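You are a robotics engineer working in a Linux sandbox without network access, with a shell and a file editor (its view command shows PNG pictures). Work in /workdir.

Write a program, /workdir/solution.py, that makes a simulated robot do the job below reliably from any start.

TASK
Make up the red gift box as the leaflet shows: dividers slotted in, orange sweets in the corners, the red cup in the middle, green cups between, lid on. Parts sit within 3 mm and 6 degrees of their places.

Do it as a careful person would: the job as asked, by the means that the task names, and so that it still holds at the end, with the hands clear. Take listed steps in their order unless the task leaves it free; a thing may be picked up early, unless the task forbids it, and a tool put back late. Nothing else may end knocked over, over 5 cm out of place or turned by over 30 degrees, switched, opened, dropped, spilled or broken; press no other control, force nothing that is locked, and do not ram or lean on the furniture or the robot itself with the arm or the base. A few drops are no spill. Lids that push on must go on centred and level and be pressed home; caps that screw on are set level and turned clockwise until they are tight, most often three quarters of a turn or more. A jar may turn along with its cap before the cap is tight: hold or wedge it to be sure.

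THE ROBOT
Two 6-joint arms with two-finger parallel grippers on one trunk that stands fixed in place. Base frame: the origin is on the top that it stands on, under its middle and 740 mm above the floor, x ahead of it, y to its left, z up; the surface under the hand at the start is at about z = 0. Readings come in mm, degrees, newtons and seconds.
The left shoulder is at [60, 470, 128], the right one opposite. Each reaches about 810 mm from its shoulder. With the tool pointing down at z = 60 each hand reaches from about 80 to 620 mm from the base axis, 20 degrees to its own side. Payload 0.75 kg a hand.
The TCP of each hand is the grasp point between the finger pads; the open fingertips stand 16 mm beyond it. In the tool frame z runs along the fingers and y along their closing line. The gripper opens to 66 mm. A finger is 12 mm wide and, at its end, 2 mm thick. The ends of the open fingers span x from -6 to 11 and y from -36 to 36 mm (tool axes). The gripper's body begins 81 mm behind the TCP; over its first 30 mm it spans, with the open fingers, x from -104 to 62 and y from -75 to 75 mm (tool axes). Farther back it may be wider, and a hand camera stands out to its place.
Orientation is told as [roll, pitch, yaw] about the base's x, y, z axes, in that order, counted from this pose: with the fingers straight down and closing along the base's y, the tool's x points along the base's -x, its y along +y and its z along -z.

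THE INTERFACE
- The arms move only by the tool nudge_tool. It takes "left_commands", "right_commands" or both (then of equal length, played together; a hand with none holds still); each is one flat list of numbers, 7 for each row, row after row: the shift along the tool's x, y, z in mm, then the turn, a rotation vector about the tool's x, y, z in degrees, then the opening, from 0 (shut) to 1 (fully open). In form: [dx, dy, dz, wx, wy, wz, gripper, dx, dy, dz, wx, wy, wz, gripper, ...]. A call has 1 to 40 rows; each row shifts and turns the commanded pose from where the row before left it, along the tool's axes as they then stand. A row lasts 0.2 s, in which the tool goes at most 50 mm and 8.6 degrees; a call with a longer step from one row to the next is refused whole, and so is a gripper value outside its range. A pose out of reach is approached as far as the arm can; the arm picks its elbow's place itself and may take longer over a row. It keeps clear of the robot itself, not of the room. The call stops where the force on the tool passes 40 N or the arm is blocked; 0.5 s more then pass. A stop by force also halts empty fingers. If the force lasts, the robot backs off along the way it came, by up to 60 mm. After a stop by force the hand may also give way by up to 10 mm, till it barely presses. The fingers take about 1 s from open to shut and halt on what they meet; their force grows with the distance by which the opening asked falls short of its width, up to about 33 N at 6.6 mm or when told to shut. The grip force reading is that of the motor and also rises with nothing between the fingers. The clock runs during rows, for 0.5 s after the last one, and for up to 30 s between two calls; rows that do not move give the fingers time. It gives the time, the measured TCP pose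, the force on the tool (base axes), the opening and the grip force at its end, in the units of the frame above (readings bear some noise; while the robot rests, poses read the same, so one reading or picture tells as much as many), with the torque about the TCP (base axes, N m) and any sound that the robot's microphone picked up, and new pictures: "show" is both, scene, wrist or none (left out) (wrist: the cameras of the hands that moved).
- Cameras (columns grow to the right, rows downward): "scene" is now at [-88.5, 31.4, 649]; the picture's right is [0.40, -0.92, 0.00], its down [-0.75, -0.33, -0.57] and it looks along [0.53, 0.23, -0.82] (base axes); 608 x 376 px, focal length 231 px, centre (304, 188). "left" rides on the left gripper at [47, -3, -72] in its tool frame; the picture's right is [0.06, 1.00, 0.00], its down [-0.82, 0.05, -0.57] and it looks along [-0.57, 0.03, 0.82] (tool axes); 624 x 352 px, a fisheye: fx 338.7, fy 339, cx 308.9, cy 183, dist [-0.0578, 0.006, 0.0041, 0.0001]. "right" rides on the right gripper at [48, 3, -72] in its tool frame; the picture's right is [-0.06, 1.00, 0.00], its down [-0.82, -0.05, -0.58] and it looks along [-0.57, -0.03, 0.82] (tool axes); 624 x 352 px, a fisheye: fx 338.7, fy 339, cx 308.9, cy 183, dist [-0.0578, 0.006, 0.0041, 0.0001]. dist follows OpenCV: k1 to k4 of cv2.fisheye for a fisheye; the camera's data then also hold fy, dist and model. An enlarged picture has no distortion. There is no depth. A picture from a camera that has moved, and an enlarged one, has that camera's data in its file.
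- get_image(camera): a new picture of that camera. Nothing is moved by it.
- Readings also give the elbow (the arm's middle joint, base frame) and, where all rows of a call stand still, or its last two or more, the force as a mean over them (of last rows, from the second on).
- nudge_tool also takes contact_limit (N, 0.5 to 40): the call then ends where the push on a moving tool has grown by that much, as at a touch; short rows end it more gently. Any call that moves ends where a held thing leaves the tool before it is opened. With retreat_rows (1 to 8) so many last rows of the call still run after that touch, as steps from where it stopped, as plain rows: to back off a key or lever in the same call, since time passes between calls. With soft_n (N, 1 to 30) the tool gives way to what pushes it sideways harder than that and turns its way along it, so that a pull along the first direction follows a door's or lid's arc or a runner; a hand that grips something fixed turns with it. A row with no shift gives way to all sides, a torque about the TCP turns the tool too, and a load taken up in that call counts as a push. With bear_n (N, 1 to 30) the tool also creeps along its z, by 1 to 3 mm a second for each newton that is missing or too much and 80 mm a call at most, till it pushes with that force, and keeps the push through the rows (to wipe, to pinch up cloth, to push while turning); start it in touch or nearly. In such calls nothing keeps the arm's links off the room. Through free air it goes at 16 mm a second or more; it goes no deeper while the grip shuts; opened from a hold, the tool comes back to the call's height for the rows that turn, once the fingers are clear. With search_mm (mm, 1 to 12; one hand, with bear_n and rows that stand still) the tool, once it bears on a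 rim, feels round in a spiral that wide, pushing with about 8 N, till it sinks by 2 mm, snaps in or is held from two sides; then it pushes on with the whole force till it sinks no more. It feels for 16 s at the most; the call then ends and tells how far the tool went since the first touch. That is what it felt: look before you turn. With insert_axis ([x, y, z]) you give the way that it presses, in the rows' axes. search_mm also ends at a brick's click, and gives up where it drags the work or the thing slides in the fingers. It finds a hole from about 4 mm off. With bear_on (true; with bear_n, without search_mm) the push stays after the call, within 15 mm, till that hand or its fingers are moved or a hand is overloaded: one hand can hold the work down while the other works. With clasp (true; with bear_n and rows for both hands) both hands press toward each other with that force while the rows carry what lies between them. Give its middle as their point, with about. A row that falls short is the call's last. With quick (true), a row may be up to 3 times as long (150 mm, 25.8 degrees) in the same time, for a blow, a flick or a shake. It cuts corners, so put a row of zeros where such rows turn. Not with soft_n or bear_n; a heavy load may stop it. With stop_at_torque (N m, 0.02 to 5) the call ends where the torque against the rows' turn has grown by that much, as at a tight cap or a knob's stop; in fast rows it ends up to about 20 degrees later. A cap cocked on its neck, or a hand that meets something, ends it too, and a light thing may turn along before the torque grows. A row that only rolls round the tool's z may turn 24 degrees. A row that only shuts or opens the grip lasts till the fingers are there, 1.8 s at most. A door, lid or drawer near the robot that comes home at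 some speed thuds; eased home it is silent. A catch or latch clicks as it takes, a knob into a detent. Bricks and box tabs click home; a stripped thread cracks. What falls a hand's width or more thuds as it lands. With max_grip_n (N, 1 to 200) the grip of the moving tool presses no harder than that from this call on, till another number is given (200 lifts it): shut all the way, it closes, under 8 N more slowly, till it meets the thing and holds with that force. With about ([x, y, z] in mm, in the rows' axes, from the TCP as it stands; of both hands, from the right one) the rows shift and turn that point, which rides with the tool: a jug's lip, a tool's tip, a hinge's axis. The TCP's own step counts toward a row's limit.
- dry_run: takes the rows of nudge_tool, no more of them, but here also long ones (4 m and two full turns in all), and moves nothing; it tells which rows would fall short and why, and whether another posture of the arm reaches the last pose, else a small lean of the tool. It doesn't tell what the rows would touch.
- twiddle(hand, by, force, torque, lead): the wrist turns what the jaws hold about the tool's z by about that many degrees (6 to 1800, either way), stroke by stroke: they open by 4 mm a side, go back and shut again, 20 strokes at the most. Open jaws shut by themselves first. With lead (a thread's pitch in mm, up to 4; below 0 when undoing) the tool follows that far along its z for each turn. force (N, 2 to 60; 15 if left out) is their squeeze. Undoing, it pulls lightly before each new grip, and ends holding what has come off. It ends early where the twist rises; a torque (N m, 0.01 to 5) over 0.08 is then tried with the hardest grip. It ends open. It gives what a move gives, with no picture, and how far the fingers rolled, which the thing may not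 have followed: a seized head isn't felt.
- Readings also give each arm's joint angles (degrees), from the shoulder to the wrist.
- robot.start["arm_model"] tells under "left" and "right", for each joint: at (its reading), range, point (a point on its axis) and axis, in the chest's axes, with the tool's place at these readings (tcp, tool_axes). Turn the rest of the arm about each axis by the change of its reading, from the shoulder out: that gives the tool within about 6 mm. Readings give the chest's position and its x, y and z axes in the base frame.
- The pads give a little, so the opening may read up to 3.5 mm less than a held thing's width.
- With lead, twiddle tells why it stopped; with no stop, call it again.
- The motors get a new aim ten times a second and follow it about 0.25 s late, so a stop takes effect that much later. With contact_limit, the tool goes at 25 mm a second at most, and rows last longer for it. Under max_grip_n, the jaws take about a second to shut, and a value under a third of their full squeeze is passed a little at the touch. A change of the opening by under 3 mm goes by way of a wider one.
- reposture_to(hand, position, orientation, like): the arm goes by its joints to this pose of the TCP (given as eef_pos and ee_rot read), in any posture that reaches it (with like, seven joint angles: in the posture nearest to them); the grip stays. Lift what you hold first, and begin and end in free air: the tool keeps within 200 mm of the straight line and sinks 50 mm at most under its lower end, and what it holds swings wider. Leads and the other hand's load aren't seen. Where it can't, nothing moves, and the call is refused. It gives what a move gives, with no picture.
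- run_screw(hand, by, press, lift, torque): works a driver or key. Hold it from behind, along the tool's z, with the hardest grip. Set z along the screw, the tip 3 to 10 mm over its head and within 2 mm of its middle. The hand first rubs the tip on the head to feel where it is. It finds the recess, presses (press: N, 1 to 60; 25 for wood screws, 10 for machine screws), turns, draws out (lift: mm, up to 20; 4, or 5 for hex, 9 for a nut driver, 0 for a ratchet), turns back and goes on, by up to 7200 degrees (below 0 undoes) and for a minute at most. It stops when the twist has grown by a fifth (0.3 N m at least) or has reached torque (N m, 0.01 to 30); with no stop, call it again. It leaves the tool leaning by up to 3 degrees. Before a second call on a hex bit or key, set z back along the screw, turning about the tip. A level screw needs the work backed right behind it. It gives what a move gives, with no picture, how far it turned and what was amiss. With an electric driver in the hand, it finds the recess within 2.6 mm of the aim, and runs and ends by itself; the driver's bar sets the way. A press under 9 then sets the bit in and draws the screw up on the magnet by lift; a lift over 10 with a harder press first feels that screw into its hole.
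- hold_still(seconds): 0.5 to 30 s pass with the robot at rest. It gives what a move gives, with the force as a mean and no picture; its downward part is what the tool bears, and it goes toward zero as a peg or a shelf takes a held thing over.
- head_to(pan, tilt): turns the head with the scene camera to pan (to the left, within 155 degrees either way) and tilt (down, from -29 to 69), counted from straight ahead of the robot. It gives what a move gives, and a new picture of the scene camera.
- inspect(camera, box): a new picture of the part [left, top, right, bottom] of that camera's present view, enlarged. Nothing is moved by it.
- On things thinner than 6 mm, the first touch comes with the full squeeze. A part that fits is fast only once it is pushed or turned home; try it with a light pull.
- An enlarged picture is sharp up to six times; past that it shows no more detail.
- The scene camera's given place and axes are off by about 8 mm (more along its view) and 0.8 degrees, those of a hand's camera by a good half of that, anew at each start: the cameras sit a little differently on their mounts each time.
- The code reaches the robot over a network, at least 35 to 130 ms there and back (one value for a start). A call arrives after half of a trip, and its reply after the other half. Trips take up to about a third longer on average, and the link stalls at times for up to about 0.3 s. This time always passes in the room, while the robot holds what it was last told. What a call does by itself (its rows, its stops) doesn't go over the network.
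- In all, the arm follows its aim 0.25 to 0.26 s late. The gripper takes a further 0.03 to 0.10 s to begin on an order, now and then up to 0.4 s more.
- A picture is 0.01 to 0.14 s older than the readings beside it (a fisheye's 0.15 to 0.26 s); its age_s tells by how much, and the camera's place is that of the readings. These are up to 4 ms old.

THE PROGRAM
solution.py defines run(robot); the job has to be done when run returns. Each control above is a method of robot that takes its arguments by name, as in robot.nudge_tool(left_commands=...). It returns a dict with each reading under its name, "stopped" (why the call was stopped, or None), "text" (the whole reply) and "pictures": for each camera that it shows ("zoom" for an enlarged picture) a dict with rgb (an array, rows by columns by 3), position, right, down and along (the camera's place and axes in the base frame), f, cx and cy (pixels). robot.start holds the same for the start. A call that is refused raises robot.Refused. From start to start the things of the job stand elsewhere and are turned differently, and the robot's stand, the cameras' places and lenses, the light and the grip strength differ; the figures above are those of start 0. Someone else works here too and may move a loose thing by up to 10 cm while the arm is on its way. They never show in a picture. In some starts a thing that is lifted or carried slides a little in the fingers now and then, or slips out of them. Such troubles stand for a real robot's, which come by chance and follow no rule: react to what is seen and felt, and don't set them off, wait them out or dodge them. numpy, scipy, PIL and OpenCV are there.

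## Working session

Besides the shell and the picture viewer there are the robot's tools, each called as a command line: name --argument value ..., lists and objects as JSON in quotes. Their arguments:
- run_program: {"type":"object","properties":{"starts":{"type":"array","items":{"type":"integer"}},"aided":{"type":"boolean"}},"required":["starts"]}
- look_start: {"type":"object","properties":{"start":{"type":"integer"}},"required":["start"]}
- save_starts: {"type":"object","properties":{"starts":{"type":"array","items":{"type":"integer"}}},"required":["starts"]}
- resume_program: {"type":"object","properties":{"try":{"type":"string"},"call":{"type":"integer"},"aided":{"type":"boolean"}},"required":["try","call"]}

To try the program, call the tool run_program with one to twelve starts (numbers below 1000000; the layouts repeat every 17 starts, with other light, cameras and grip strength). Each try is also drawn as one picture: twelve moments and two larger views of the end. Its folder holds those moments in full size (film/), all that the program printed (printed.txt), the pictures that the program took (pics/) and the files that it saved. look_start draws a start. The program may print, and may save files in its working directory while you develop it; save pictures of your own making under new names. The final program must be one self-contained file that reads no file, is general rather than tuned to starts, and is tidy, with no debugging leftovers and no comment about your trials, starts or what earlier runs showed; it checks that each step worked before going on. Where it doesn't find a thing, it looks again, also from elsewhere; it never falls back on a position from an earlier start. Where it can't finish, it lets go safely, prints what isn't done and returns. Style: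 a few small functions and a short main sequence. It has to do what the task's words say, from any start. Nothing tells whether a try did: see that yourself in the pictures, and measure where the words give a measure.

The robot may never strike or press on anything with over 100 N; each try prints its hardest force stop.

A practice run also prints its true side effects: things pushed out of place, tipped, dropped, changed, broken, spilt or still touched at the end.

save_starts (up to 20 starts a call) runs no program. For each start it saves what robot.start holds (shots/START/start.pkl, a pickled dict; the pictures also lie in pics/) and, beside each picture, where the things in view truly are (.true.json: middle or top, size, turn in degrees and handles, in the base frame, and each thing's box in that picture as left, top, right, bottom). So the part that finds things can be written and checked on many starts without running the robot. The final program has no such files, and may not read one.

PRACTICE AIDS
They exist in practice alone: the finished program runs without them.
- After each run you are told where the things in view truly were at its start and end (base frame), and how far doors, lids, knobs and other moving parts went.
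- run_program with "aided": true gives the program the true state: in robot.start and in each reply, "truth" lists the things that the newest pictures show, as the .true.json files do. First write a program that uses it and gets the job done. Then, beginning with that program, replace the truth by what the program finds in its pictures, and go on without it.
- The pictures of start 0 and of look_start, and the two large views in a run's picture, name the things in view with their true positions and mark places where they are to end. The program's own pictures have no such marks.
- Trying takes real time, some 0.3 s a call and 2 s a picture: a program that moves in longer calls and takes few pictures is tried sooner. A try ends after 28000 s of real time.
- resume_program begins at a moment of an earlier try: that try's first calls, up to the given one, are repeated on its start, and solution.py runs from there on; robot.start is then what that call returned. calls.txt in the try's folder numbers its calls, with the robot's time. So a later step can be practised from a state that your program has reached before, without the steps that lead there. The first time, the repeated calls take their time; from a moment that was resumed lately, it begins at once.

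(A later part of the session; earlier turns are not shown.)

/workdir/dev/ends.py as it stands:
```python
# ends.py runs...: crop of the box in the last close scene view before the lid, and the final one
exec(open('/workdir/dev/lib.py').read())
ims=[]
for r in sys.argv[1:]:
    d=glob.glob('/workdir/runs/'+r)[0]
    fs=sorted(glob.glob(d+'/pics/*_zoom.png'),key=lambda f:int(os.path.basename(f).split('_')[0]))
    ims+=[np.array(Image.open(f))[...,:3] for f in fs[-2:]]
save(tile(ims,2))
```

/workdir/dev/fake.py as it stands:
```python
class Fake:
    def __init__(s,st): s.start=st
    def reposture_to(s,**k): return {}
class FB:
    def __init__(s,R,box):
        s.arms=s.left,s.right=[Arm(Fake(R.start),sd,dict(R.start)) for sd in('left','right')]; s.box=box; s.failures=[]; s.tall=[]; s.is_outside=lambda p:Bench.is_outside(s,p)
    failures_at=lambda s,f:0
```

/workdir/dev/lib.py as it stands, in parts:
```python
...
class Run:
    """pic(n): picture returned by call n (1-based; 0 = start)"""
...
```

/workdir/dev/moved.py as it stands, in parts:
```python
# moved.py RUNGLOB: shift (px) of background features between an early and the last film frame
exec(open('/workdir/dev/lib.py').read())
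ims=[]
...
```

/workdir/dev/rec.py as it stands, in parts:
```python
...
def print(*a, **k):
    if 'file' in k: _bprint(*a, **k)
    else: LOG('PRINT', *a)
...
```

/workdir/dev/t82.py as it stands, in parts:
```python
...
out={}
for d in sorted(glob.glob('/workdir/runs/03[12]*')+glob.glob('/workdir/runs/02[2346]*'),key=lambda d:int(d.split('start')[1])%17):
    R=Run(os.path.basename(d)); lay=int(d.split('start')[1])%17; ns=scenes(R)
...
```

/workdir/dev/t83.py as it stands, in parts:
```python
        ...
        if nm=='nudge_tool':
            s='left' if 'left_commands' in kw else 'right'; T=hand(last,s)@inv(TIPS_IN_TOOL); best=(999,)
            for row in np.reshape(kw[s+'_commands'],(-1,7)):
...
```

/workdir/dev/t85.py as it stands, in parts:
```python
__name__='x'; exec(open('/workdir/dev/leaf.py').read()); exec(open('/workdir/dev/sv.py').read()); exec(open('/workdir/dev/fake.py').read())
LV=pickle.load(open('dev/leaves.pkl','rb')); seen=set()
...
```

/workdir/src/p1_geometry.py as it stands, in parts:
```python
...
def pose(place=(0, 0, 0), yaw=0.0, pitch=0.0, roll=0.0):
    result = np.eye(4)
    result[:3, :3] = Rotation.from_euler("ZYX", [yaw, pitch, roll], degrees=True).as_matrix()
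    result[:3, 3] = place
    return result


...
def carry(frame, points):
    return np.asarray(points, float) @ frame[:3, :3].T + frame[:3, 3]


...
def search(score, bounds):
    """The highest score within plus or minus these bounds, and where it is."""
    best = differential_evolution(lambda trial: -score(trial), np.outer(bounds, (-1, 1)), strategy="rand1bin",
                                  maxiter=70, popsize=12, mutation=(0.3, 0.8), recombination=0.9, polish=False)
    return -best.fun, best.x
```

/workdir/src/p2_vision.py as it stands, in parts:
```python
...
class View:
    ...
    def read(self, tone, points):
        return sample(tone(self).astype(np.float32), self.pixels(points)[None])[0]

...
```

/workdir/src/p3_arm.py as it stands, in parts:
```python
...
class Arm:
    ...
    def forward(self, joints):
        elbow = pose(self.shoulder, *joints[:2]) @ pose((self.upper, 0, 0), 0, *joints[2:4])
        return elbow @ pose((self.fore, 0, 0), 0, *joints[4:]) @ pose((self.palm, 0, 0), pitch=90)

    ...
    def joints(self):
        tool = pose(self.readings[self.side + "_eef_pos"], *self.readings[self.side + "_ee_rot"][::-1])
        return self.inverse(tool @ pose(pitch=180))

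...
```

View /workdir/dev/a.png

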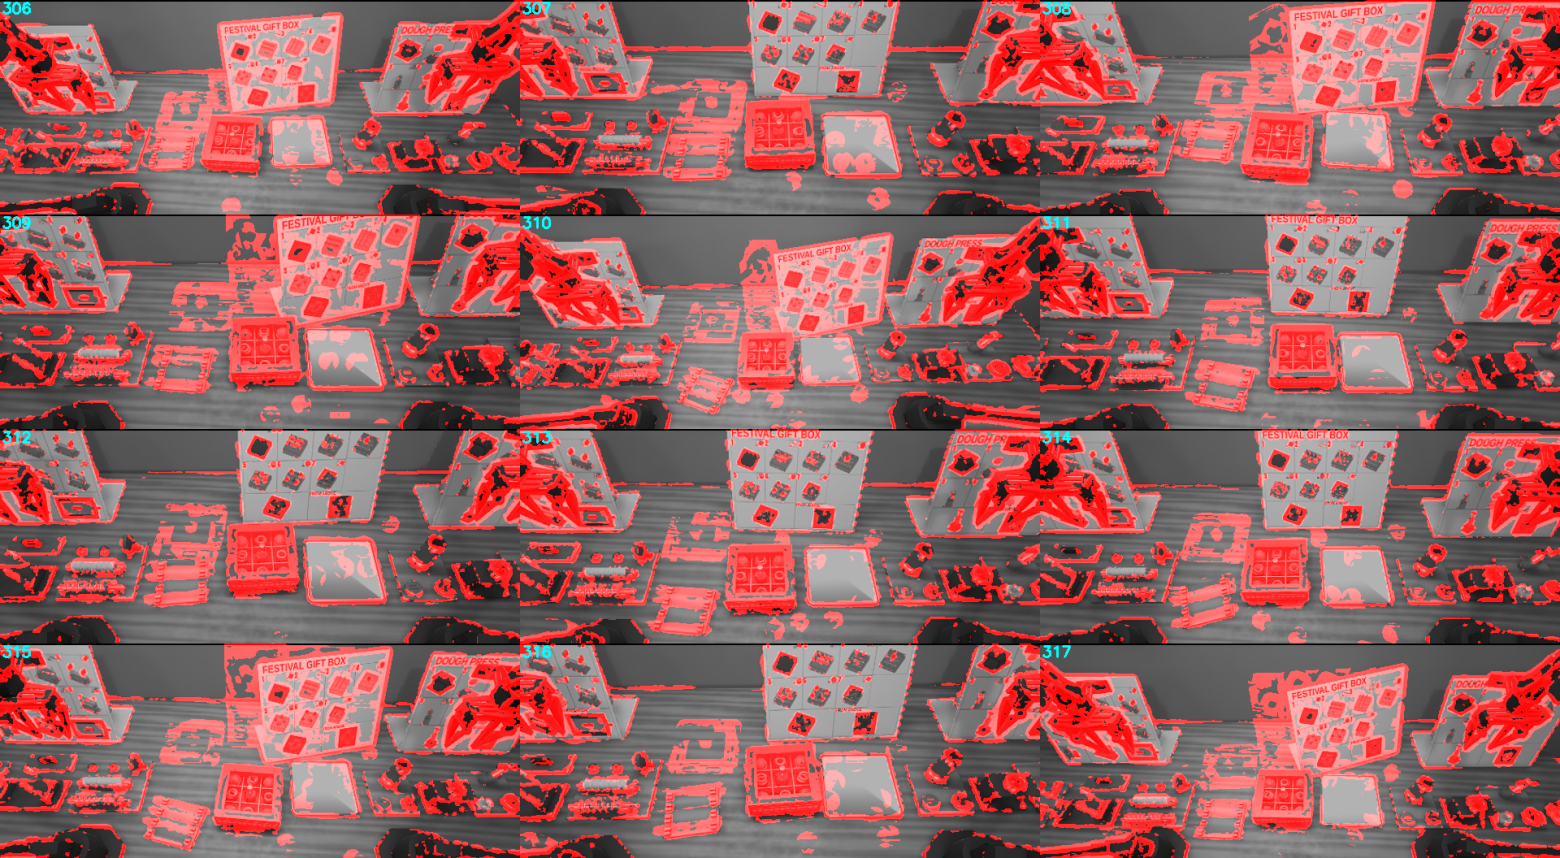

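run_program --starts '[340,341,342,343,344,349,351,353,356]' --aided true

```text
start 340: the program ran to its end; ended at 1098 s after 763 calls; force stops 0; side effects: none; picture: runs/036_start340/film.png
truly, at the start (base frame, mm): red gift box middle [322.0, 109.0, 26.0], turned -93.0 degrees; gold divider middle [237.0, 340.0, 22.0], turned -88.0 degrees; gold divider middle [273.0, 341.0, 22.0], turned -88.0 degrees; gold divider middle [309.0, 342.0, 22.0], turned -88.0 degrees; gold divider middle [345.0, 344.0, 22.0], turned -88.0 degrees; orange laddu middle [272.0, -95.0, 23.0], turned -43.0 degrees; orange laddu middle [189.0, -241.0, 19.0], turned 164.0 degrees; orange laddu middle [271.0, -209.0, 23.0], turned -175.0 degrees; orange laddu middle [399.0, -49.0, 23.0], turned -144.0 degrees; cup of fried rings middle [82.0, 102.0, 16.0], turned -165.0 degrees; cup of fried rings middle [344.0, -207.0, 20.0], turned -34.0 degrees; cup of fried rings middle [413.0, -121.0, 20.0], turned 33.0 degrees; cup of fried rings middle [188.0, -117.0, 16.0], turned 165.0 degrees; cup of fried coils middle [417.0, -206.0, 20.0], turned 107.0 degrees; window lid middle [490.0, 327.0, 17.0], turned -89.0 degrees; divider rack middle [291.0, 342.0, 9.0], turned -88.0 degrees
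truly, at the end (base frame, mm): red gift box middle [322.0, 109.0, 26.0], turned -93.0 degrees; gold divider middle [292.0, 110.0, 20.0], turned -93.0 degrees; gold divider middle [351.0, 107.0, 20.0], turned -93.0 degrees; gold divider middle [323.0, 138.0, 20.0], turned -3.0 degrees; gold divider middle [320.0, 80.0, 20.0], turned -3.0 degrees; orange laddu middle [382.0, 164.0, 25.0], turned 16.0 degrees; orange laddu middle [267.0, 171.0, 25.0], turned -151.0 degrees; orange laddu middle [259.0, 53.0, 25.0], turned -37.0 degrees; orange laddu middle [376.0, 46.0, 25.0], turned -121.0 degrees; cup of fried rings middle [380.0, 104.0, 22.0], turned 72.0 degrees; cup of fried rings middle [319.0, 49.0, 22.0], turned -118.0 degrees; cup of fried rings middle [264.0, 112.0, 22.0], turned -146.0 degrees; cup of fried rings middle [325.0, 167.0, 22.0], turned 80.0 degrees; cup of fried coils middle [323.0, 108.0, 22.0], turned 148.0 degrees; window lid middle [323.0, 108.0, 63.0], turned -93.0 degrees; red handwheel middle [380.0, 486.0, 38.0], turned 180.0 degrees

start 341: the program ran to its end; ended at 1016 s after 743 calls; force stops 0; side effects: none; picture: runs/036_start341/film.png
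truly, at the start (base frame, mm): red gift box middle [340.0, 14.0, 26.0], turned -88.0 degrees; gold divider middle [208.0, 241.0, 22.0], turned -89.0 degrees; gold divider middle [244.0, 242.0, 22.0], turned -89.0 degrees; gold divider middle [280.0, 243.0, 22.0], turned -89.0 degrees; gold divider middle [316.0, 244.0, 22.0], turned -89.0 degrees; orange laddu middle [184.0, -24.0, 19.0], turned 21.0 degrees; orange laddu middle [243.0, -169.0, 23.0], turned -22.0 degrees; orange laddu middle [241.0, -232.0, 23.0], turned 2.0 degrees; orange laddu middle [316.0, -152.0, 23.0], turned -129.0 degrees; cup of fried rings middle [134.0, -251.0, 16.0], turned 30.0 degrees; cup of fried rings middle [317.0, -298.0, 20.0], turned -35.0 degrees; cup of fried rings middle [517.0, -381.0, 16.0], turned 142.0 degrees; cup of fried rings middle [389.0, -225.0, 20.0], turned 59.0 degrees; cup of fried coils middle [390.0, -298.0, 20.0], turned 106.0 degrees; window lid middle [465.0, 238.0, 17.0], turned -92.0 degrees; square steel tray middle [316.0, -225.0, 6.0], turned -90.0 degrees
truly, at the end (base frame, mm): red gift box middle [335.0, 19.0, 26.0], turned -87.0 degrees; gold divider middle [365.0, 20.0, 20.0], turned -87.0 degrees; gold divider middle [306.0, 17.0, 20.0], turned -87.0 degrees; gold divider middle [334.0, 48.0, 20.0], turned 3.0 degrees; gold divider middle [337.0, -11.0, 20.0], turned 3.0 degrees; orange laddu middle [279.0, -44.0, 25.0], turned 73.0 degrees; orange laddu middle [396.0, -37.0, 25.0], turned 71.0 degrees; orange laddu middle [392.0, 80.0, 25.0], turned 152.0 degrees; orange laddu middle [274.0, 73.0, 25.0], turned 112.0 degrees; cup of fried rings middle [394.0, 21.0, 22.0], turned -160.0 degrees; cup of fried rings middle [339.0,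 -40.0, 22.0], turned 35.0 degrees; cup of fried rings middle [276.0, 14.0, 22.0], turned -41.0 degrees; cup of fried rings middle [333.0, 78.0, 22.0], turned 169.0 degrees; cup of fried coils middle [336.0, 19.0, 22.0], turned 6.0 degrees; window lid middle [336.0, 18.0, 63.0], turned -87.0 degrees; brass barrel middle [335.0, -465.0, 57.0], turned -90.0 degrees

start 342: the program ran to its end; ended at 1124 s after 768 calls; force stops 0; side effects: none; picture: runs/036_start342/film.png
truly, at the start (base frame, mm): red gift box middle [305.0, 61.0, 26.0], turned -94.0 degrees; gold divider middle [275.0, 295.0, 22.0], turned -96.0 degrees; gold divider middle [311.0, 292.0, 22.0], turned -96.0 degrees; gold divider middle [347.0, 288.0, 22.0], turned -96.0 degrees; gold divider middle [383.0, 284.0, 22.0], turned -96.0 degrees; orange laddu middle [129.0, -140.0, 19.0], turned -68.0 degrees; orange laddu middle [159.0, -293.0, 19.0], turned 19.0 degrees; orange laddu middle [262.0, -252.0, 23.0], turned 179.0 degrees; orange laddu middle [427.0, -111.0, 23.0], turned 133.0 degrees; cup of fried rings middle [99.0, -45.0, 16.0], turned 172.0 degrees; cup of fried rings middle [466.0, -378.0, 16.0], turned -9.0 degrees; cup of fried rings middle [407.0, -274.0, 20.0], turned 168.0 degrees; cup of fried rings middle [327.0, -231.0, 20.0], turned -118.0 degrees; cup of fried coils middle [404.0, -197.0, 20.0], turned 28.0 degrees; window lid middle [539.0, 267.0, 17.0], turned -90.0 degrees; square steel tray middle [342.0, -185.0, 6.0], turned -95.0 degrees
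truly, at the end (base frame, mm):

start 343: the program ran to its end; ended at 941 s after 697 calls; force stops 0; side effects: none; picture: runs/036_start343/film.png
truly, at the start (base frame, mm): red gift box middle [325.0, -8.0, 26.0], turned -89.0 degrees; gold divider middle [211.0, 236.0, 22.0], turned -94.0 degrees; gold divider middle [247.0, 233.0, 22.0], turned -94.0 degrees; gold divider middle [283.0, 231.0, 22.0], turned -94.0 degrees; gold divider middle [319.0, 228.0, 22.0], turned -94.0 degrees; orange laddu middle [119.0, -24.0, 19.0], turned -166.0 degrees; orange laddu middle [285.0, -201.0, 23.0], turned 38.0 degrees; orange laddu middle [122.0, -208.0, 19.0], turned 150.0 degrees; orange laddu middle [150.0, -109.0, 19.0], turned 94.0 degrees; cup of fried rings middle [79.0, -310.0, 16.0], turned 37.0 degrees; cup of fried rings middle [281.0, -283.0, 20.0], turned -30.0 degrees; cup of fried rings middle [383.0, -175.0, 20.0], turned 11.0 degrees; cup of fried rings middle [383.0, -248.0, 20.0], turned 58.0 degrees; cup of fried coils middle [467.0, -400.0, 16.0], turned 130.0 degrees; window lid middle [519.0, 205.0, 17.0], turned -91.0 degrees; square steel tray middle [310.0, -247.0, 6.0], turned -91.0 degrees
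truly, at the end (base frame, mm): red gift box middle [323.0, -4.0, 26.0], turned -89.0 degrees; gold divider middle [353.0, -3.0, 20.0], turned -89.0 degrees; gold divider middle [293.0, -5.0, 20.0], turned -89.0 degrees; gold divider middle [323.0, 25.0, 20.0], turned 1.0 degrees; gold divider middle [323.0, -34.0, 20.0], turned 1.0 degrees; orange laddu middle [266.0, -65.0, 25.0], turned -159.0 degrees; orange laddu middle [380.0, 56.0, 25.0], turned -132.0 degrees; orange laddu middle [263.0, 54.0, 25.0], turned 79.0 degrees; orange laddu middle [382.0, -63.0, 25.0], turned 156.0 degrees; cup of fried rings middle [264.0, -5.0, 22.0], turned -44.0 degrees; cup of fried rings middle [322.0, 55.0, 22.0], turned -147.0 degrees; cup of fried rings middle [382.0, -3.0, 22.0], turned 148.0 degrees; cup of fried rings middle [325.0, -63.0, 22.0], turned 88.0 degrees; cup of fried coils middle [324.0, -5.0, 22.0], turned 145.0 degrees; window lid middle [323.0, -4.0, 63.0], turned -89.0 degrees; brass barrel middle [335.0, -465.0, 57.0], turned -90.0 degrees

start 344: the program ran to its end; ended at 939 s after 680 calls; force stops 0; side effects: none; picture: runs/036_start344/film.png
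truly, at the start (base frame, mm): red gift box middle [305.0, 45.0, 26.0], turned -90.0 degrees; gold divider middle [132.0, 283.0, 22.0], turned -109.0 degrees; gold divider middle [166.0, 271.0, 22.0], turned -109.0 degrees; gold divider middle [200.0, 260.0, 22.0], turned -109.0 degrees; gold divider middle [234.0, 248.0, 22.0], turned -109.0 degrees; orange laddu middle [240.0, -114.0, 23.0], turned 90.0 degrees; orange laddu middle [240.0, -187.0, 23.0], turned 137.0 degrees; orange laddu middle [453.0, -348.0, 19.0], turned -1.0 degrees; orange laddu middle [140.0, 16.0, 19.0], turned -129.0 degrees; cup of fried rings middle [383.0, -247.0, 20.0], turned -53.0 degrees; cup of fried rings middle [159.0, -278.0, 16.0], turned 48.0 degrees; cup of fried rings middle [161.0, 131.0, 16.0], turned 169.0 degrees; cup of fried rings middle [277.0, -260.0, 20.0], turned -140.0 degrees; cup of fried coils middle [70.0, -57.0, 16.0], turned -175.0 degrees; window lid middle [511.0, 288.0, 17.0], turned -91.0 degrees; brass barrel middle [335.0, -415.0, 57.0], turned -90.0 degrees
truly, at the end (base frame, mm): red gift box middle [305.0, 45.0, 26.0], turned -90.0 degrees; gold divider middle [276.0, 45.0, 20.0], turned -90.0 degrees; gold divider middle [335.0, 46.0, 20.0], turned -90.0 degrees; gold divider middle [305.0, 16.0, 20.0], turned 0.0 degrees; gold divider middle [305.0, 75.0, 20.0], turned 0.0 degrees; orange laddu middle [364.0, -14.0, 25.0], turned 152.0 degrees; orange laddu middle [363.0, 105.0, 25.0], turned -48.0 degrees; orange laddu middle [247.0, -14.0, 25.0], turned -86.0 degrees; orange laddu middle [246.0, 104.0, 25.0], turned -148.0 degrees; cup of fried rings middle [246.0, 44.0, 22.0], turned 143.0 degrees; cup of fried rings middle [364.0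, 46.0, 22.0], turned -146.0 degrees; cup of fried rings middle [305.0, 104.0, 22.0], turned 156.0 degrees; cup of fried rings middle [306.0, -14.0, 22.0], turned -96.0 degrees; cup of fried coils middle [305.0, 46.0, 22.0], turned 169.0 degrees; window lid middle [305.0, 46.0, 63.0], turned -90.0 degrees; brass barrel middle [335.0, -415.0, 57.0], turned -90.0 degrees

start 349: the program ran to its end; ended at 891 s after 657 calls; force stops 0; side effects: none; picture: runs/036_start349/film.png
truly, at the start (base frame, mm): 
truly, at the end (base frame, mm): red gift box middle [262.0, 6.0, 26.0], turned -95.0 degrees; gold divider middle [233.0, 9.0, 20.0], turned -95.0 degrees; gold divider middle [291.0, 4.0, 20.0], turned -95.0 degrees; gold divider middle [264.0, 35.0, 20.0], turned -5.0 degrees; gold divider middle [259.0, -23.0, 20.0], turned -5.0 degrees; orange laddu middle [324.0, 60.0, 25.0], turned -154.0 degrees; orange laddu middle [199.0, -47.0, 25.0], turned -11.0 degrees; orange laddu middle [207.0, 69.0, 25.0], turned 103.0 degrees; orange laddu middle [314.0, -58.0, 25.0], turned 105.0 degrees; cup of fried rings middle [320.0, 2.0, 22.0], turned -20.0 degrees; cup of fried rings middle [267.0, 65.0, 22.0], turned -152.0 degrees; cup of fried rings middle [257.0, -52.0, 22.0], turned 66.0 degrees; cup of fried rings middle [203.0, 11.0, 22.0], turned -137.0 degrees; cup of fried coils middle [262.0, 7.0, 22.0], turned 177.0 degrees; window lid middle [262.0, 6.0, 63.0], turned -95.0 degrees; brass barrel middle [335.0, -465.0, 57.0], turned -90.0 degrees

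start 351: the program ran to its end; ended at 969 s after 719 calls; force stops 0; side effects: none; picture: runs/036_start351/film.png
truly, at the start (base frame, mm): red gift box middle [274.0, 58.0, 26.0], turned -91.0 degrees; gold divider middle [140.0, 275.0, 22.0], turned -92.0 degrees; gold divider middle [176.0, 274.0, 22.0], turned -92.0 degrees; gold divider middle [212.0, 273.0, 22.0], turned -92.0 degrees; gold divider middle [248.0, 272.0, 22.0], turned -92.0 degrees; orange laddu middle [352.0, -190.0, 23.0], turned -77.0 degrees; orange laddu middle [52.0, 80.0, 19.0], turned -69.0 degrees; orange laddu middle [201.0, -254.0, 23.0], turned -178.0 degrees; orange laddu middle [126.0, -180.0, 19.0], turned 108.0 degrees; cup of fried rings middle [355.0, -110.0, 20.0], turned 105.0 degrees; cup of fried rings middle [277.0, -197.0, 20.0], turned -156.0 degrees; cup of fried rings middle [-7.0, -136.0, 16.0], turned 173.0 degrees; cup of fried rings middle [388.0, -357.0, 16.0], turned -134.0 degrees; cup of fried coils middle [347.0, -259.0, 20.0], turned 104.0 degrees; window lid middle [430.0, 286.0, 17.0], turned -87.0 degrees; brass barrel middle [285.0, -415.0, 57.0], turned -90.0 degrees
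truly, at the end (base frame, mm): red gift box middle [272.0, 53.0, 26.0], turned -91.0 degrees; gold divider middle [302.0, 52.0, 20.0], turned -91.0 degrees; gold divider middle [243.0, 54.0, 20.0], turned -91.0 degrees; gold divider middle [273.0, 83.0, 20.0], turned -1.0 degrees; gold divider middle [272.0, 23.0, 20.0], turned -1.0 degrees; orange laddu middle [216.0, 114.0, 25.0], turned 134.0 degrees; orange laddu middle [211.0, -5.0, 25.0], turned -36.0 degrees; orange laddu middle [332.0, 110.0, 25.0], turned -13.0 degrees; orange laddu middle [330.0, -7.0, 25.0], turned -154.0 degrees; cup of fried rings middle [275.0, 112.0, 22.0], turned -136.0 degrees; cup of fried rings middle [332.0, 53.0, 22.0], turned -34.0 degrees; cup of fried rings middle [214.0, 53.0, 22.0], turned 127.0 degrees; cup of fried rings middle [271.0, -7.0, 22.0], turned -98.0 degrees; cup of fried coils middle [273.0, 54.0, 22.0], turned -32.0 degrees; window lid middle [273.0, 52.0, 63.0], turned -91.0 degrees; brass barrel middle [285.0, -415.0, 57.0], turned -90.0 degrees

start 353: the program ran to its end; ended at 999 s after 719 calls; force stops 0; side effects: none; picture: runs/036_start353/film.png
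truly, at the start (base frame, mm): 
truly, at the end (base frame, mm): red gift box middle [340.0, -1.0, 26.0], turned -83.0 degrees; gold divider middle [369.0, 2.0, 20.0], turned -83.0 degrees; gold divider middle [311.0, -4.0, 20.0], turned -83.0 degrees; gold divider middle [337.0, 29.0, 20.0], turned 7.0 degrees; gold divider middle [343.0, -30.0, 20.0], turned 7.0 degrees; orange laddu middle [406.0, -52.0, 25.0], turned 66.0 degrees; orange laddu middle [274.0, 50.0, 25.0], turned -85.0 degrees; orange laddu middle [290.0, -67.0, 25.0], turned 161.0 degrees; orange laddu middle [390.0, 65.0, 25.0], turned -31.0 degrees; cup of fried rings middle [348.0, -60.0, 22.0], turned 43.0 degrees; cup of fried rings middle [282.0, -9.0, 22.0], turned 154.0 degrees; cup of fried rings middle [399.0, 6.0, 22.0], turned 103.0 degrees; cup of fried rings middle [333.0, 58.0, 22.0], turned -153.0 degrees; cup of fried coils middle [340.0, -2.0, 22.0], turned 39.0 degrees; window lid middle [341.0, -1.0, 63.0], turned -83.0 degrees; brass barrel middle [335.0, -465.0, 57.0], turned -90.0 degrees

start 356: the program ran to its end; ended at 1238 s after 791 calls; force stops 0; side effects: none; picture: runs/036_start356/film.png
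truly, at the start (base frame, mm): red gift box middle [255.0, -5.0, 26.0], turned -90.0 degrees; gold divider middle [67.0, 227.0, 22.0], turned -104.0 degrees; gold divider middle [101.0, 218.0, 22.0], turned -104.0 degrees; gold divider middle [136.0, 209.0, 22.0], turned -104.0 degrees; gold divider middle [171.0, 200.0, 22.0], turned -104.0 degrees; orange laddu middle [400.0, 13.0, 19.0], turned -174.0 degrees; orange laddu middle [67.0, -307.0, 19.0], turned 108.0 degrees; orange laddu middle [227.0, -172.0, 23.0], turned 161.0 degrees; orange laddu middle [80.0, -167.0, 19.0], turned -149.0 degrees; cup of fried rings middle [81.0, 66.0, 16.0], turned -153.0 degrees; cup of fried rings middle [263.0, -310.0, 20.0], turned -35.0 degrees; cup of fried rings middle [316.0, -151.0, 20.0], turned 72.0 degrees; cup of fried rings middle [300.0, -243.0, 20.0], turned 168.0 degrees; cup of fried coils middle [373.0, -411.0, 16.0], turned 105.0 degrees; window lid middle [436.0, 217.0, 17.0], turned -93.0 degrees; brass barrel middle [285.0, -465.0, 57.0], turned -90.0 degrees
truly, at the end (base frame, mm): red gift box middle [254.0, -6.0, 26.0], turned -90.0 degrees; gold divider middle [225.0, -7.0, 20.0], turned -90.0 degrees; gold divider middle [284.0, -7.0, 20.0], turned -90.0 degrees; gold divider middle [254.0, 23.0, 20.0], turned 0.0 degrees; gold divider middle [255.0, -36.0, 20.0], turned 1.0 degrees; orange laddu middle [196.0, 52.0, 25.0], turned 6.0 degrees; orange laddu middle [126.0, -158.0, 18.0], turned -133.0 degrees; orange laddu middle [313.0, 54.0, 25.0], turned -56.0 degrees; orange laddu middle [313.0, -66.0, 25.0], turned -29.0 degrees; cup of fried rings middle [255.0, -66.0, 22.0], turned -94.0 degrees; cup of fried rings middle [194.0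, -7.0, 22.0], turned -57.0 degrees; cup of fried rings middle [314.0, -6.0, 22.0], turned 117.0 degrees; cup of fried rings middle [255.0, 52.0, 22.0], turned 48.0 degrees; cup of fried coils middle [255.0, -5.0, 22.0], turned 150.0 degrees; window lid middle [436.0, 217.0, 17.0], turned -93.0 degrees; brass barrel middle [285.0, -465.0, 57.0], turned -90.0 degrees
```

```bash
cd /workdir && python dev/score.py 036; sed -i "s#glob.glob('/workdir/runs/03\[12\]\*')+glob.glob('/workdir/runs/02\[2346\]\*')#glob.glob('/workdir/runs/'+sys.argv[1])#" dev/t82.py; python dev/t82.py '036*' | sed 's/box.*gx//'; python dev/t83.py 036
```

```text
036_start340 OK  div 0.8 coi 1.4 rin 2.1 lad 2.2 lid 1.5 763
036_start341 OK  div 0.8 coi 1.0 rin 1.9 lad 2.1 lid 1.5 743
     [455] orange sweet: stopped in row 8 (right hand): the held thing left the tool
     [506] orange sweet: stopped in row 11 (right hand): the held thing left the tool
036_start342 FAIL div 0.8 coi 1.4 rin 2.2 lad 116.1 lid 315.2 768
     [420] orange sweet: the orange sweet does not stand where it was seen
036_start343 OK  div 0.7 coi 1.4 rin 1.0 lad 1.5 lid 0.5 697
036_start344 OK  div 1.1 coi 1.0 rin 1.0 lad 1.4 lid 1.1 680
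     [445] orange sweet: stopped in row 8 (right hand): the held thing left the tool
036_start349 OK  div 0.7 coi 1.0 rin 1.4 lad 2.0 lid 0.5 657
     [249] red cup: the red cup does not stand where it was seen
036_start351 OK  div 0.7 coi 1.4 rin 2.0 lad 2.2 lid 1.5 719
036_start353 OK  div 0.9 coi 1.0 rin 1.0 lad 1.4 lid 1.1 719
036_start356 FAIL div 1.1 coi 1.4 rin 1.4 lad 116.0 lid 291.4 791
     [500] orange sweet: the orange sweet does not stand where it was seen
     [589] orange sweet: stopped in row 5 (right hand): the held thing left the tool
     [656] orange sweet: stopped in row 4 (right hand): the held thing left the tool
     [692] orange sweet: stopped in row 3 (right hand): the held thing left the tool
     [712] NOTE nudge_tool ["left hand out of reach, approached as far as the arm can: row 15 (row 15: the arm would meet the robot's b
     [713] REFUSED reposture_to it found no way there; nothing moved
     [713] orange sweet: it found no way there; nothing moved
     [739] NOTE nudge_tool ["left hand out of reach, approached as far as the arm can: row 2 (row 2: the arm would meet the robot's bod
     [740] orange sweet: the hand fell short of its aim
     [763] NOTE nudge_tool ["left hand out of reach, approached as far as the arm can: row 1 (row 1: the arm would meet the robot's bod
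     [764] REFUSED reposture_to it found no way there; nothing moved
     [764] orange sweet: it found no way there; nothing moved
     [782] NOTE nudge_tool ["left hand out of reach, approached as far as the arm can: row 5 (row 5: the arm would meet the robot's bod
     [783] REFUSED reposture_to it found no way there; nothing moved
     [783] orange sweet: it found no way there; nothing moved
     [791] Not done: orange sweet, last check of the red cup, last check of the green cup, last check of the green cup, last check of t
0 036 340  105 mm 0 0 0 0 0 0 0 0 0 0 0 0 0 0 0 0 0 0 0 0 0 0
1 036 341  78 mm 0 0 0 0 0 0 0 0 0 0 0 0 0 0 0 0 0 0 0 0 0
2 036 342  116 mm 0 0 0 0 0 0 0 0 0 0 0 0 0 0 0 0 0 0 0 0 0 0 0
3 036 343  90 mm 0 0 0 0 0 0 0 0 0 0 0 0 0 0 0 0 0 0 0
4 036 344  62 mm 0 0 0 0 0 0 0 0 0 0 0 0 0 0 0 0 0 0 0 0
9 036 349  144 mm 0 0 0 0 0 0 0 0 0 0 0 0 0 0 0 0 0 0 0 0
11 036 351  75 mm 0 0 0 0 0 0 0 0 0 0 0 0 0 0 0 0 0 0 0
13 036 353  77 mm 0 0 0 0 0 0 0 0 0 0 0 0 0 0 0 0 0 0 0 0
/workdir/runs/036_start356 list index out of range
0 340 lid 46 | ora 104 | gre 113 | div 132
1 341 gre 34 | lid 56 | red 65 | las 93
2 342 lid 33 | gre 35 | red 67 | ora 87
3 343 lid 20 c667 l [523 204  99] y-25 [104 -35 135] | red 38 | gre 89 | las 108
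4 344 ora 43 | red 74 | gre 74 | lid 83
9 349 ora 39 | lid 60 | red 75 | gre 82
11 351 lid 59 | las 64 | gre 75 | red 94
13 353 gre 42 | lid 52 | red 72 | ora 94
```

```bash
cd /workdir && awk -F'[][]' '$2>=570' runs/036_start356/log.txt | grep -v "fit#.* box" | cut -c1-230; python dev/ends.py '036_start342'
```

```text
[577]   sweets o66,-317
[580]   fit#502 orange sweet 0.82 [2.7 0.2 -4.0 -0.0 0.0 -0.0] at [69.1 -316.8 -2.3] true 67 -307 19 y108 t0
[585]     settle 4 [-0.1 0.3 -0.4] at [67.9 -318.0 38.3]
[586]     settle 1 [0.1 0.5 -0.8] at [67.9 -318.0 18.3]
[587]     grip right 39.9
[589] PRINT orange sweet: stopped in row 5 (right hand): the held thing left the tool; the commanded pose is now the measured one
[602]   sweets
[602]   tip#519 o 1 0.92 [31.1 -332.1 24.7] tilt 152 
[602]   PLAN left score -100.0 room -26.0 lean -121 hand [-24.6 40.7 -28.1] op 43 mid in hand [1.1 -0.3 -4.5] in box [-225.5 -314.3 24.8]
[602]   PLAN right score -3.0 room 14.0 lean -158 hand [80.0 44.8 -7.8] op 42 mid in hand [1.1 -0.4 4.1] in box [-225.5 -314.3 24.8]
[610]   tip#528 o 3 0.69 [33.8 -331.0 17.9] tilt 162 true 30 -323 19 y179 t150
[610]   PLAN right score -1.4 room 14.0 lean -153 hand [77.6 44.4 0.5] op 42 mid in hand [0.7 0.0 1.1] in box [-222.8 -313.2 18.0]
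[614]   tip#529 o 4 0.80 [33.7 -331.8 19.3] tilt 157 true 30 -323 19 y179 t150
[618]     settle 3 [0.7 0.7 0.6] at [34.1 -333.2 39.1]
[619]     settle 1 [1.4 0.9 -0.0] at [33.4 -333.0 19.2]
[620]     grip right 39.8
[637]   sweets
[637]   tip#547 o 1 0.87 [118.1 -180.1 18.7] tilt 113 
[637]   PLAN left score 5.0 room 14.0 lean 87 hand [-43.7 -31.0 0.0] op 47 mid in hand [-2.9 -1.9 4.3] in box [-139.5 -161.7 18.7]
[637]   PLAN right score 7.7 room 14.0 lean 75 hand [-12.2 -38.1 -0.0] op 42 mid in hand [-1.5 -0.3 3.3] in box [-139.5 -161.7 18.7]
[644]   tip#556 o 3 0.81 [118.6 -179.2 15.2] tilt 114 true 115 -168 19 y-94 t110
[644]   PLAN right score 4.7 room 14.0 lean 76 hand [-12.2 -38.3 0.3] op 42 mid in hand [-1.5 -0.3 -1.4] in box [-139.0 -160.8 15.2]
[648]   tip#557 o 4 0.91 [118.4 -179.1 19.7] tilt 114 true 115 -168 19 y-94 t110
[650]     settle 1 [-0.2 0.9 0.1] at [118.7 -178.9 41.8]
[653]     settle 3 [0.2 0.3 0.4] at [118.8 -178.9 21.8]
[654]     grip right 38.5
[656] PRINT orange sweet: stopped in row 4 (right hand): the held thing left the tool; the commanded pose is now the measured one
[669]   sweets
[669]   tip#575 o 1 0.83 [123.7 -177.3 18.7] tilt 120 
[669]   PLAN left score 4.3 room 13.9 lean 89 hand [-31.9 -37.8 0.0] op 47 mid in hand [-3.0 -1.8 4.5] in box [-133.9 -158.9 18.7]
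[669]   PLAN right score 7.4 room 14.0 lean 83 hand [14.8 -38.1 -0.3] op 42 mid in hand [-3.7 0.3 4.9] in box [-133.9 -158.9 18.7]
[679]   tip#585 o 4 0.75 [121.7 -177.6 12.9] tilt 114 true 119 -165 19 y-95 t109
[679]   PLAN right score 2.4 room 14.0 lean 72 hand [-7.4 -41.6 0.4] op 42 mid in hand [-3.6 -0.4 -3.0] in box [-135.9 -159.2 12.9]
[683]   tip#586 o 5 0.79 [122.1 -178.7 20.8] tilt 113 true 119 -165 19 y-95 t109
[686]     settle 2 [-1.0 0.3 -0.1] at [122.9 -177.7 45.4]
[689]     settle 3 [0.3 0.6 0.1] at [122.9 -178.2 25.4]
[690]     grip right 36.1
[692] PRINT orange sweet: stopped in row 3 (right hand): the held thing left the tool; the commanded pose is now the measured one
[705]   sweets
[705]   tip#603 o 1 0.77 [130.2 -171.8 18.2] tilt 131 
[705]   tip#607 o 1 0.50 [129.6 -159.9 25.9] tilt 121 
[705]   PLAN left score 7.8 room 14.0 lean 92 hand [-27.3 -39.5 0.0] op 43 mid in hand [-1.6 -0.0 2.7] in box [-127.5 -153.3 18.2]
[705]   PLAN right score 7.2 room 14.0 lean 94 hand [-27.2 -36.7 -0.2] op 43 mid in hand [-1.6 0.0 2.7] in box [-127.5 -153.3 18.2]
[712] NOTE nudge_tool ["left hand out of reach, approached as far as the arm can: row 15 (row 15: the arm would meet the robot's body; short by 3.0 mm and 1.0 degrees)"]
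[713] REFUSED reposture_to it found no way there; nothing moved
[713] PRINT orange sweet: it found no way there; nothing moved
[722]   sweets
[722]   tip#627 o 1 0.78 [130.0 -171.4 18.3] tilt 130 
[722]   PLAN left score 7.7 room 14.0 lean 93 hand [-30.3 -36.6 0.1] op 42 mid in hand [-1.8 -0.2 2.9] in box [-127.7 -152.9 18.3]
[722]   PLAN right score 7.3 room 14.0 lean 99 hand [-28.7 -30.4 -0.1] op 42 mid in hand [-0.7 -0.0 2.4] in box [-127.7 -152.9 18.3]
[735]   tip#637 o 4 0.79 [130.1 -171.0 20.3] tilt 131 true 126 -158 18 y-133 t120
[735]   PLAN left score 9.2 room 14.0 lean 93 hand [-30.0 -37.4 0.0] op 42 mid in hand [-1.8 -0.1 5.5] in box [-127.6 -152.5 20.3]
[739] NOTE nudge_tool ["left hand out of reach, approached as far as the arm can: row 2 (row 2: the arm would meet the robot's body; short by 11.0 mm and 0.0 degrees)"]
[740] PRINT orange sweet: the hand fell short of its aim
[752]   sweets
[752]   tip#654 o 1 0.77 [130.1 -171.8 18.4] tilt 130 
[752]   PLAN left score 7.8 room 14.0 lean 93 hand [-28.9 -36.8 -0.2] op 42 mid in hand [-1.1 -0.1 2.5] in box [-127.5 -153.3 18.4]
[752]   PLAN right score 7.4 room 14.0 lean 100 hand [-28.4 -30.0 -0.2] op 42 mid in hand [-0.7 0.0 2.4] in box [-127.5 -153.3 18.4]
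[763] NOTE nudge_tool ["left hand out of reach, approached as far as the arm can: row 1 (row 1: the arm would meet the robot's body; short by 13.0 mm and 0.0 degrees)"]
[764] REFUSED reposture_to it found no way there; nothing moved
[764] PRINT orange sweet: it found no way there; nothing moved
[773]   sweets
[773]   tip#679 o 1 0.77 [129.9 -171.4 18.4] tilt 128 
[773]   tip#683 o 1 0.50 [129.5 -160.0 25.6] tilt 121 
[773]   PLAN left score 8.1 room 13.9 lean 94 hand [-31.6 -34.1 0.2] op 42 mid in hand [-1.8 -0.2 3.2] in box [-127.8 -152.9 18.4]
[773]   PLAN right score 7.6 room 13.9 lean 91 hand [-29.0 -36.6 0.1] op 43 mid in hand [-1.6 0.0 3.0] in box [-127.8 -152.9 18.4]
[778]   tip#687 o 2 0.79 [128.4 -170.9 18.6] tilt 122 true 126 -158 18 y-133 t120
[778]   PLAN left score 8.8 room 13.9 lean 87 hand [-30.8 -35.4 0.0] op 42 mid in hand [-1.8 -0.2 3.5] in box [-129.2 -152.4 18.6]
[782] NOTE nudge_tool ["left hand out of reach, approached as far as the arm can: row 5 (row 5: the arm would meet the robot's body; short by 9.0 mm and 0.0 degrees)"]
[783] REFUSED reposture_to it found no way there; nothing moved
[783] PRINT orange sweet: it found no way there; nothing moved
[783] STEP hands
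[791] PRINT Not done: orange sweet, last check of the red cup, last check of the green cup, last check of the green cup, last check of the green cup, last check of the green cup, last check of the orange sweet, last check of the o
[791] real 1397 cpu 257
```

View /workdir/dev/a.png

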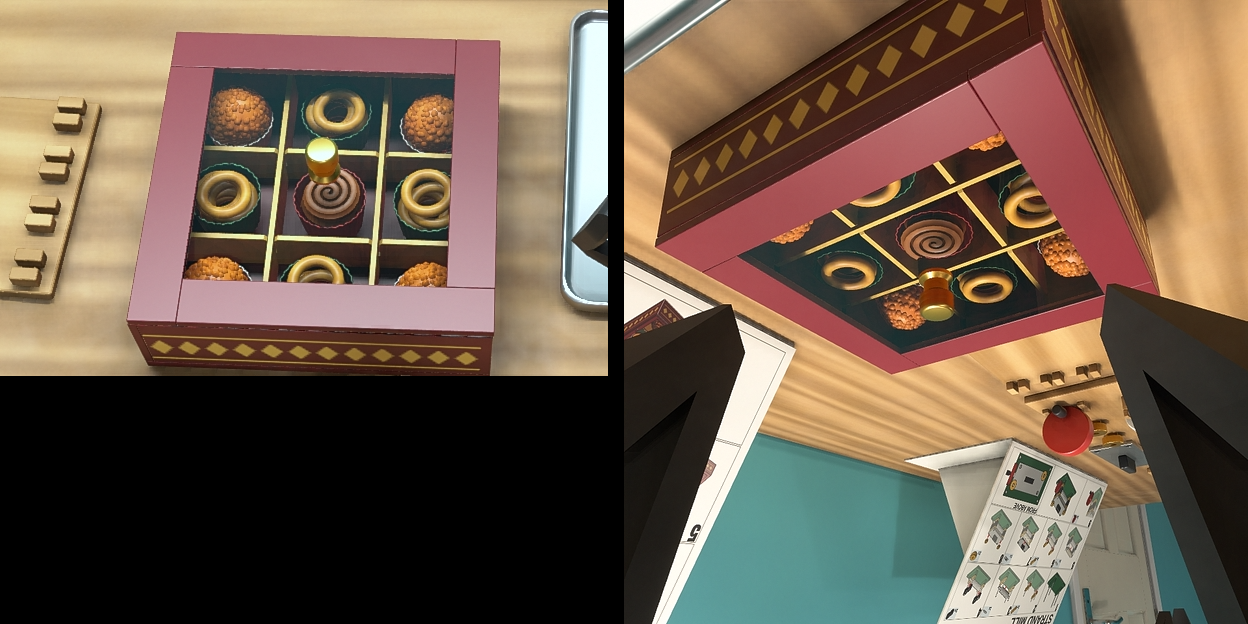

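```bash
cd /workdir && cat > dev/t88.py <<'E'
exec(open('/workdir/dev/lib.py').read()); exec(open('/workdir/dev/fake.py').read())
import re
rows=[]
for d in sorted(glob.glob('runs/0[23]*/log.txt')):
    L=open(d).read().split('\n'); plan=None
    for i,l in enumerate(L):
        if 'tip#' in l: kind=l.split()[2]
        if 'PLAN' in l and 'mid in hand' in l: plan=l
        if ' sweets' in l: plan=None
        if ' grip ' in l and plan:
            n=int(l[1:l.index(']')]); z=float(re.search(r'mid in hand \[\S+ \S+ (\S+)\]',plan).group(1)); m=re.search(r'in box \[(\S+) (\S+)',plan); inb=m and max(abs(float(m.group(1))),abs(float(m.group(2))))<100
            slip=any('PRINT' in x and 'left the tool' in x and int(x[1:x.index(']')])<=n+4 for x in L[i:i+4]); g=float(l.split()[-1])
            rows.append((bool(inb),z,kind,'miss' if g<27 else 'slip' if slip else 'ok')); plan=None
for inb in (False,True):
  for a,b in ((-20,-2),(-2,0),(0,2),(2,4),(4,6),(6,20)):
    r=[x for x in rows if x[0]==inb and a<=x[1]<b]; print(inb,a,b,{k:''.join(x[2] for x in r if x[3]==k) for k in('ok','slip','miss')})
def link(arm,j):
    el=pose(arm.shoulder,*j[:2])@pose((arm.upper,0,0)); w=carry(arm.forward(j),(0,0,-arm.palm))
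    P=np.linspace(el[:3,3],w,30); k=norm(P[:,:2],axis=1).argmin(); return round(norm(P[k,:2])),int(k),int(P[k,2])
good=[];bad=[]
for d in sorted(glob.glob('runs/0[23]*/rec.pkl')):
    R=Run(d.split('/')[1])
    try: b=FB(R,pose())
    except Exception: continue
    for i,(n,kw,r) in enumerate(R.calls):
        if n=='nudge_tool' and isinstance(r,dict):
            arm=b.left if 'left_commands' in kw else b.right; arm.readings.update(r)
            if norm(r[arm.side+'_eef_pos'][:2])>300: continue
            (bad if "meet the robot" in r['text'] else good).append((*link(arm,arm.joints),arm.side[0],d[5:17],i+1))
print(sorted(good)[:12]); print(bad)
E
python dev/t88.py
```

```text
False -20 -2 {'ok': '', 'slip': 'o', 'miss': ''}
False -2 0 {'ok': 'go', 'slip': 'o', 'miss': ''}
False 0 2 {'ok': 'rgggo', 'slip': '', 'miss': ''}
False 2 4 {'ok': 'oo', 'slip': '', 'miss': ''}
False 4 6 {'ok': '', 'slip': '', 'miss': 'o'}
False 6 20 {'ok': 'gg', 'slip': '', 'miss': 'oo'}
True -20 -2 {'ok': 'rroooog', 'slip': 'gg', 'miss': 'ggg'}
True -2 0 {'ok': 'rggg', 'slip': '', 'miss': ''}
True 0 2 {'ok': 'o', 'slip': 'o', 'miss': ''}
True 2 4 {'ok': 'g', 'slip': '', 'miss': ''}
True 4 6 {'ok': '', 'slip': 'o', 'miss': ''}
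True 6 20 {'ok': '', 'slip': '', 'miss': ''}
[(2, 20, 293, 'l', '036_start356', 762), (4, 20, 277, 'l', '036_start356', 733), (4, 20, 277, 'l', '036_start356', 736), (4, 20, 291, 'l', '036_start356', 732), (4, 20, 301, 'l', '036_start356', 737), (15, 19, 288, 'l', '036_start356', 742), (16, 19, 252, 'l', '036_start356', 741), (16, 19, 267, 'l', '036_start356', 738), (16, 19, 286, 'l', '036_start356', 743), (21, 19, 237, 'l', '036_start356', 784), (21, 19, 267, 'l', '036_start356', 785), (21, 19, 274, 'l', '036_start356', 781)]
[(4, 20, 292, 'l', '036_start356', 712), (16, 19, 257, 'l', '036_start356', 739), (2, 20, 290, 'l', '036_start356', 763), (21, 19, 238, 'l', '036_start356', 782)]
```

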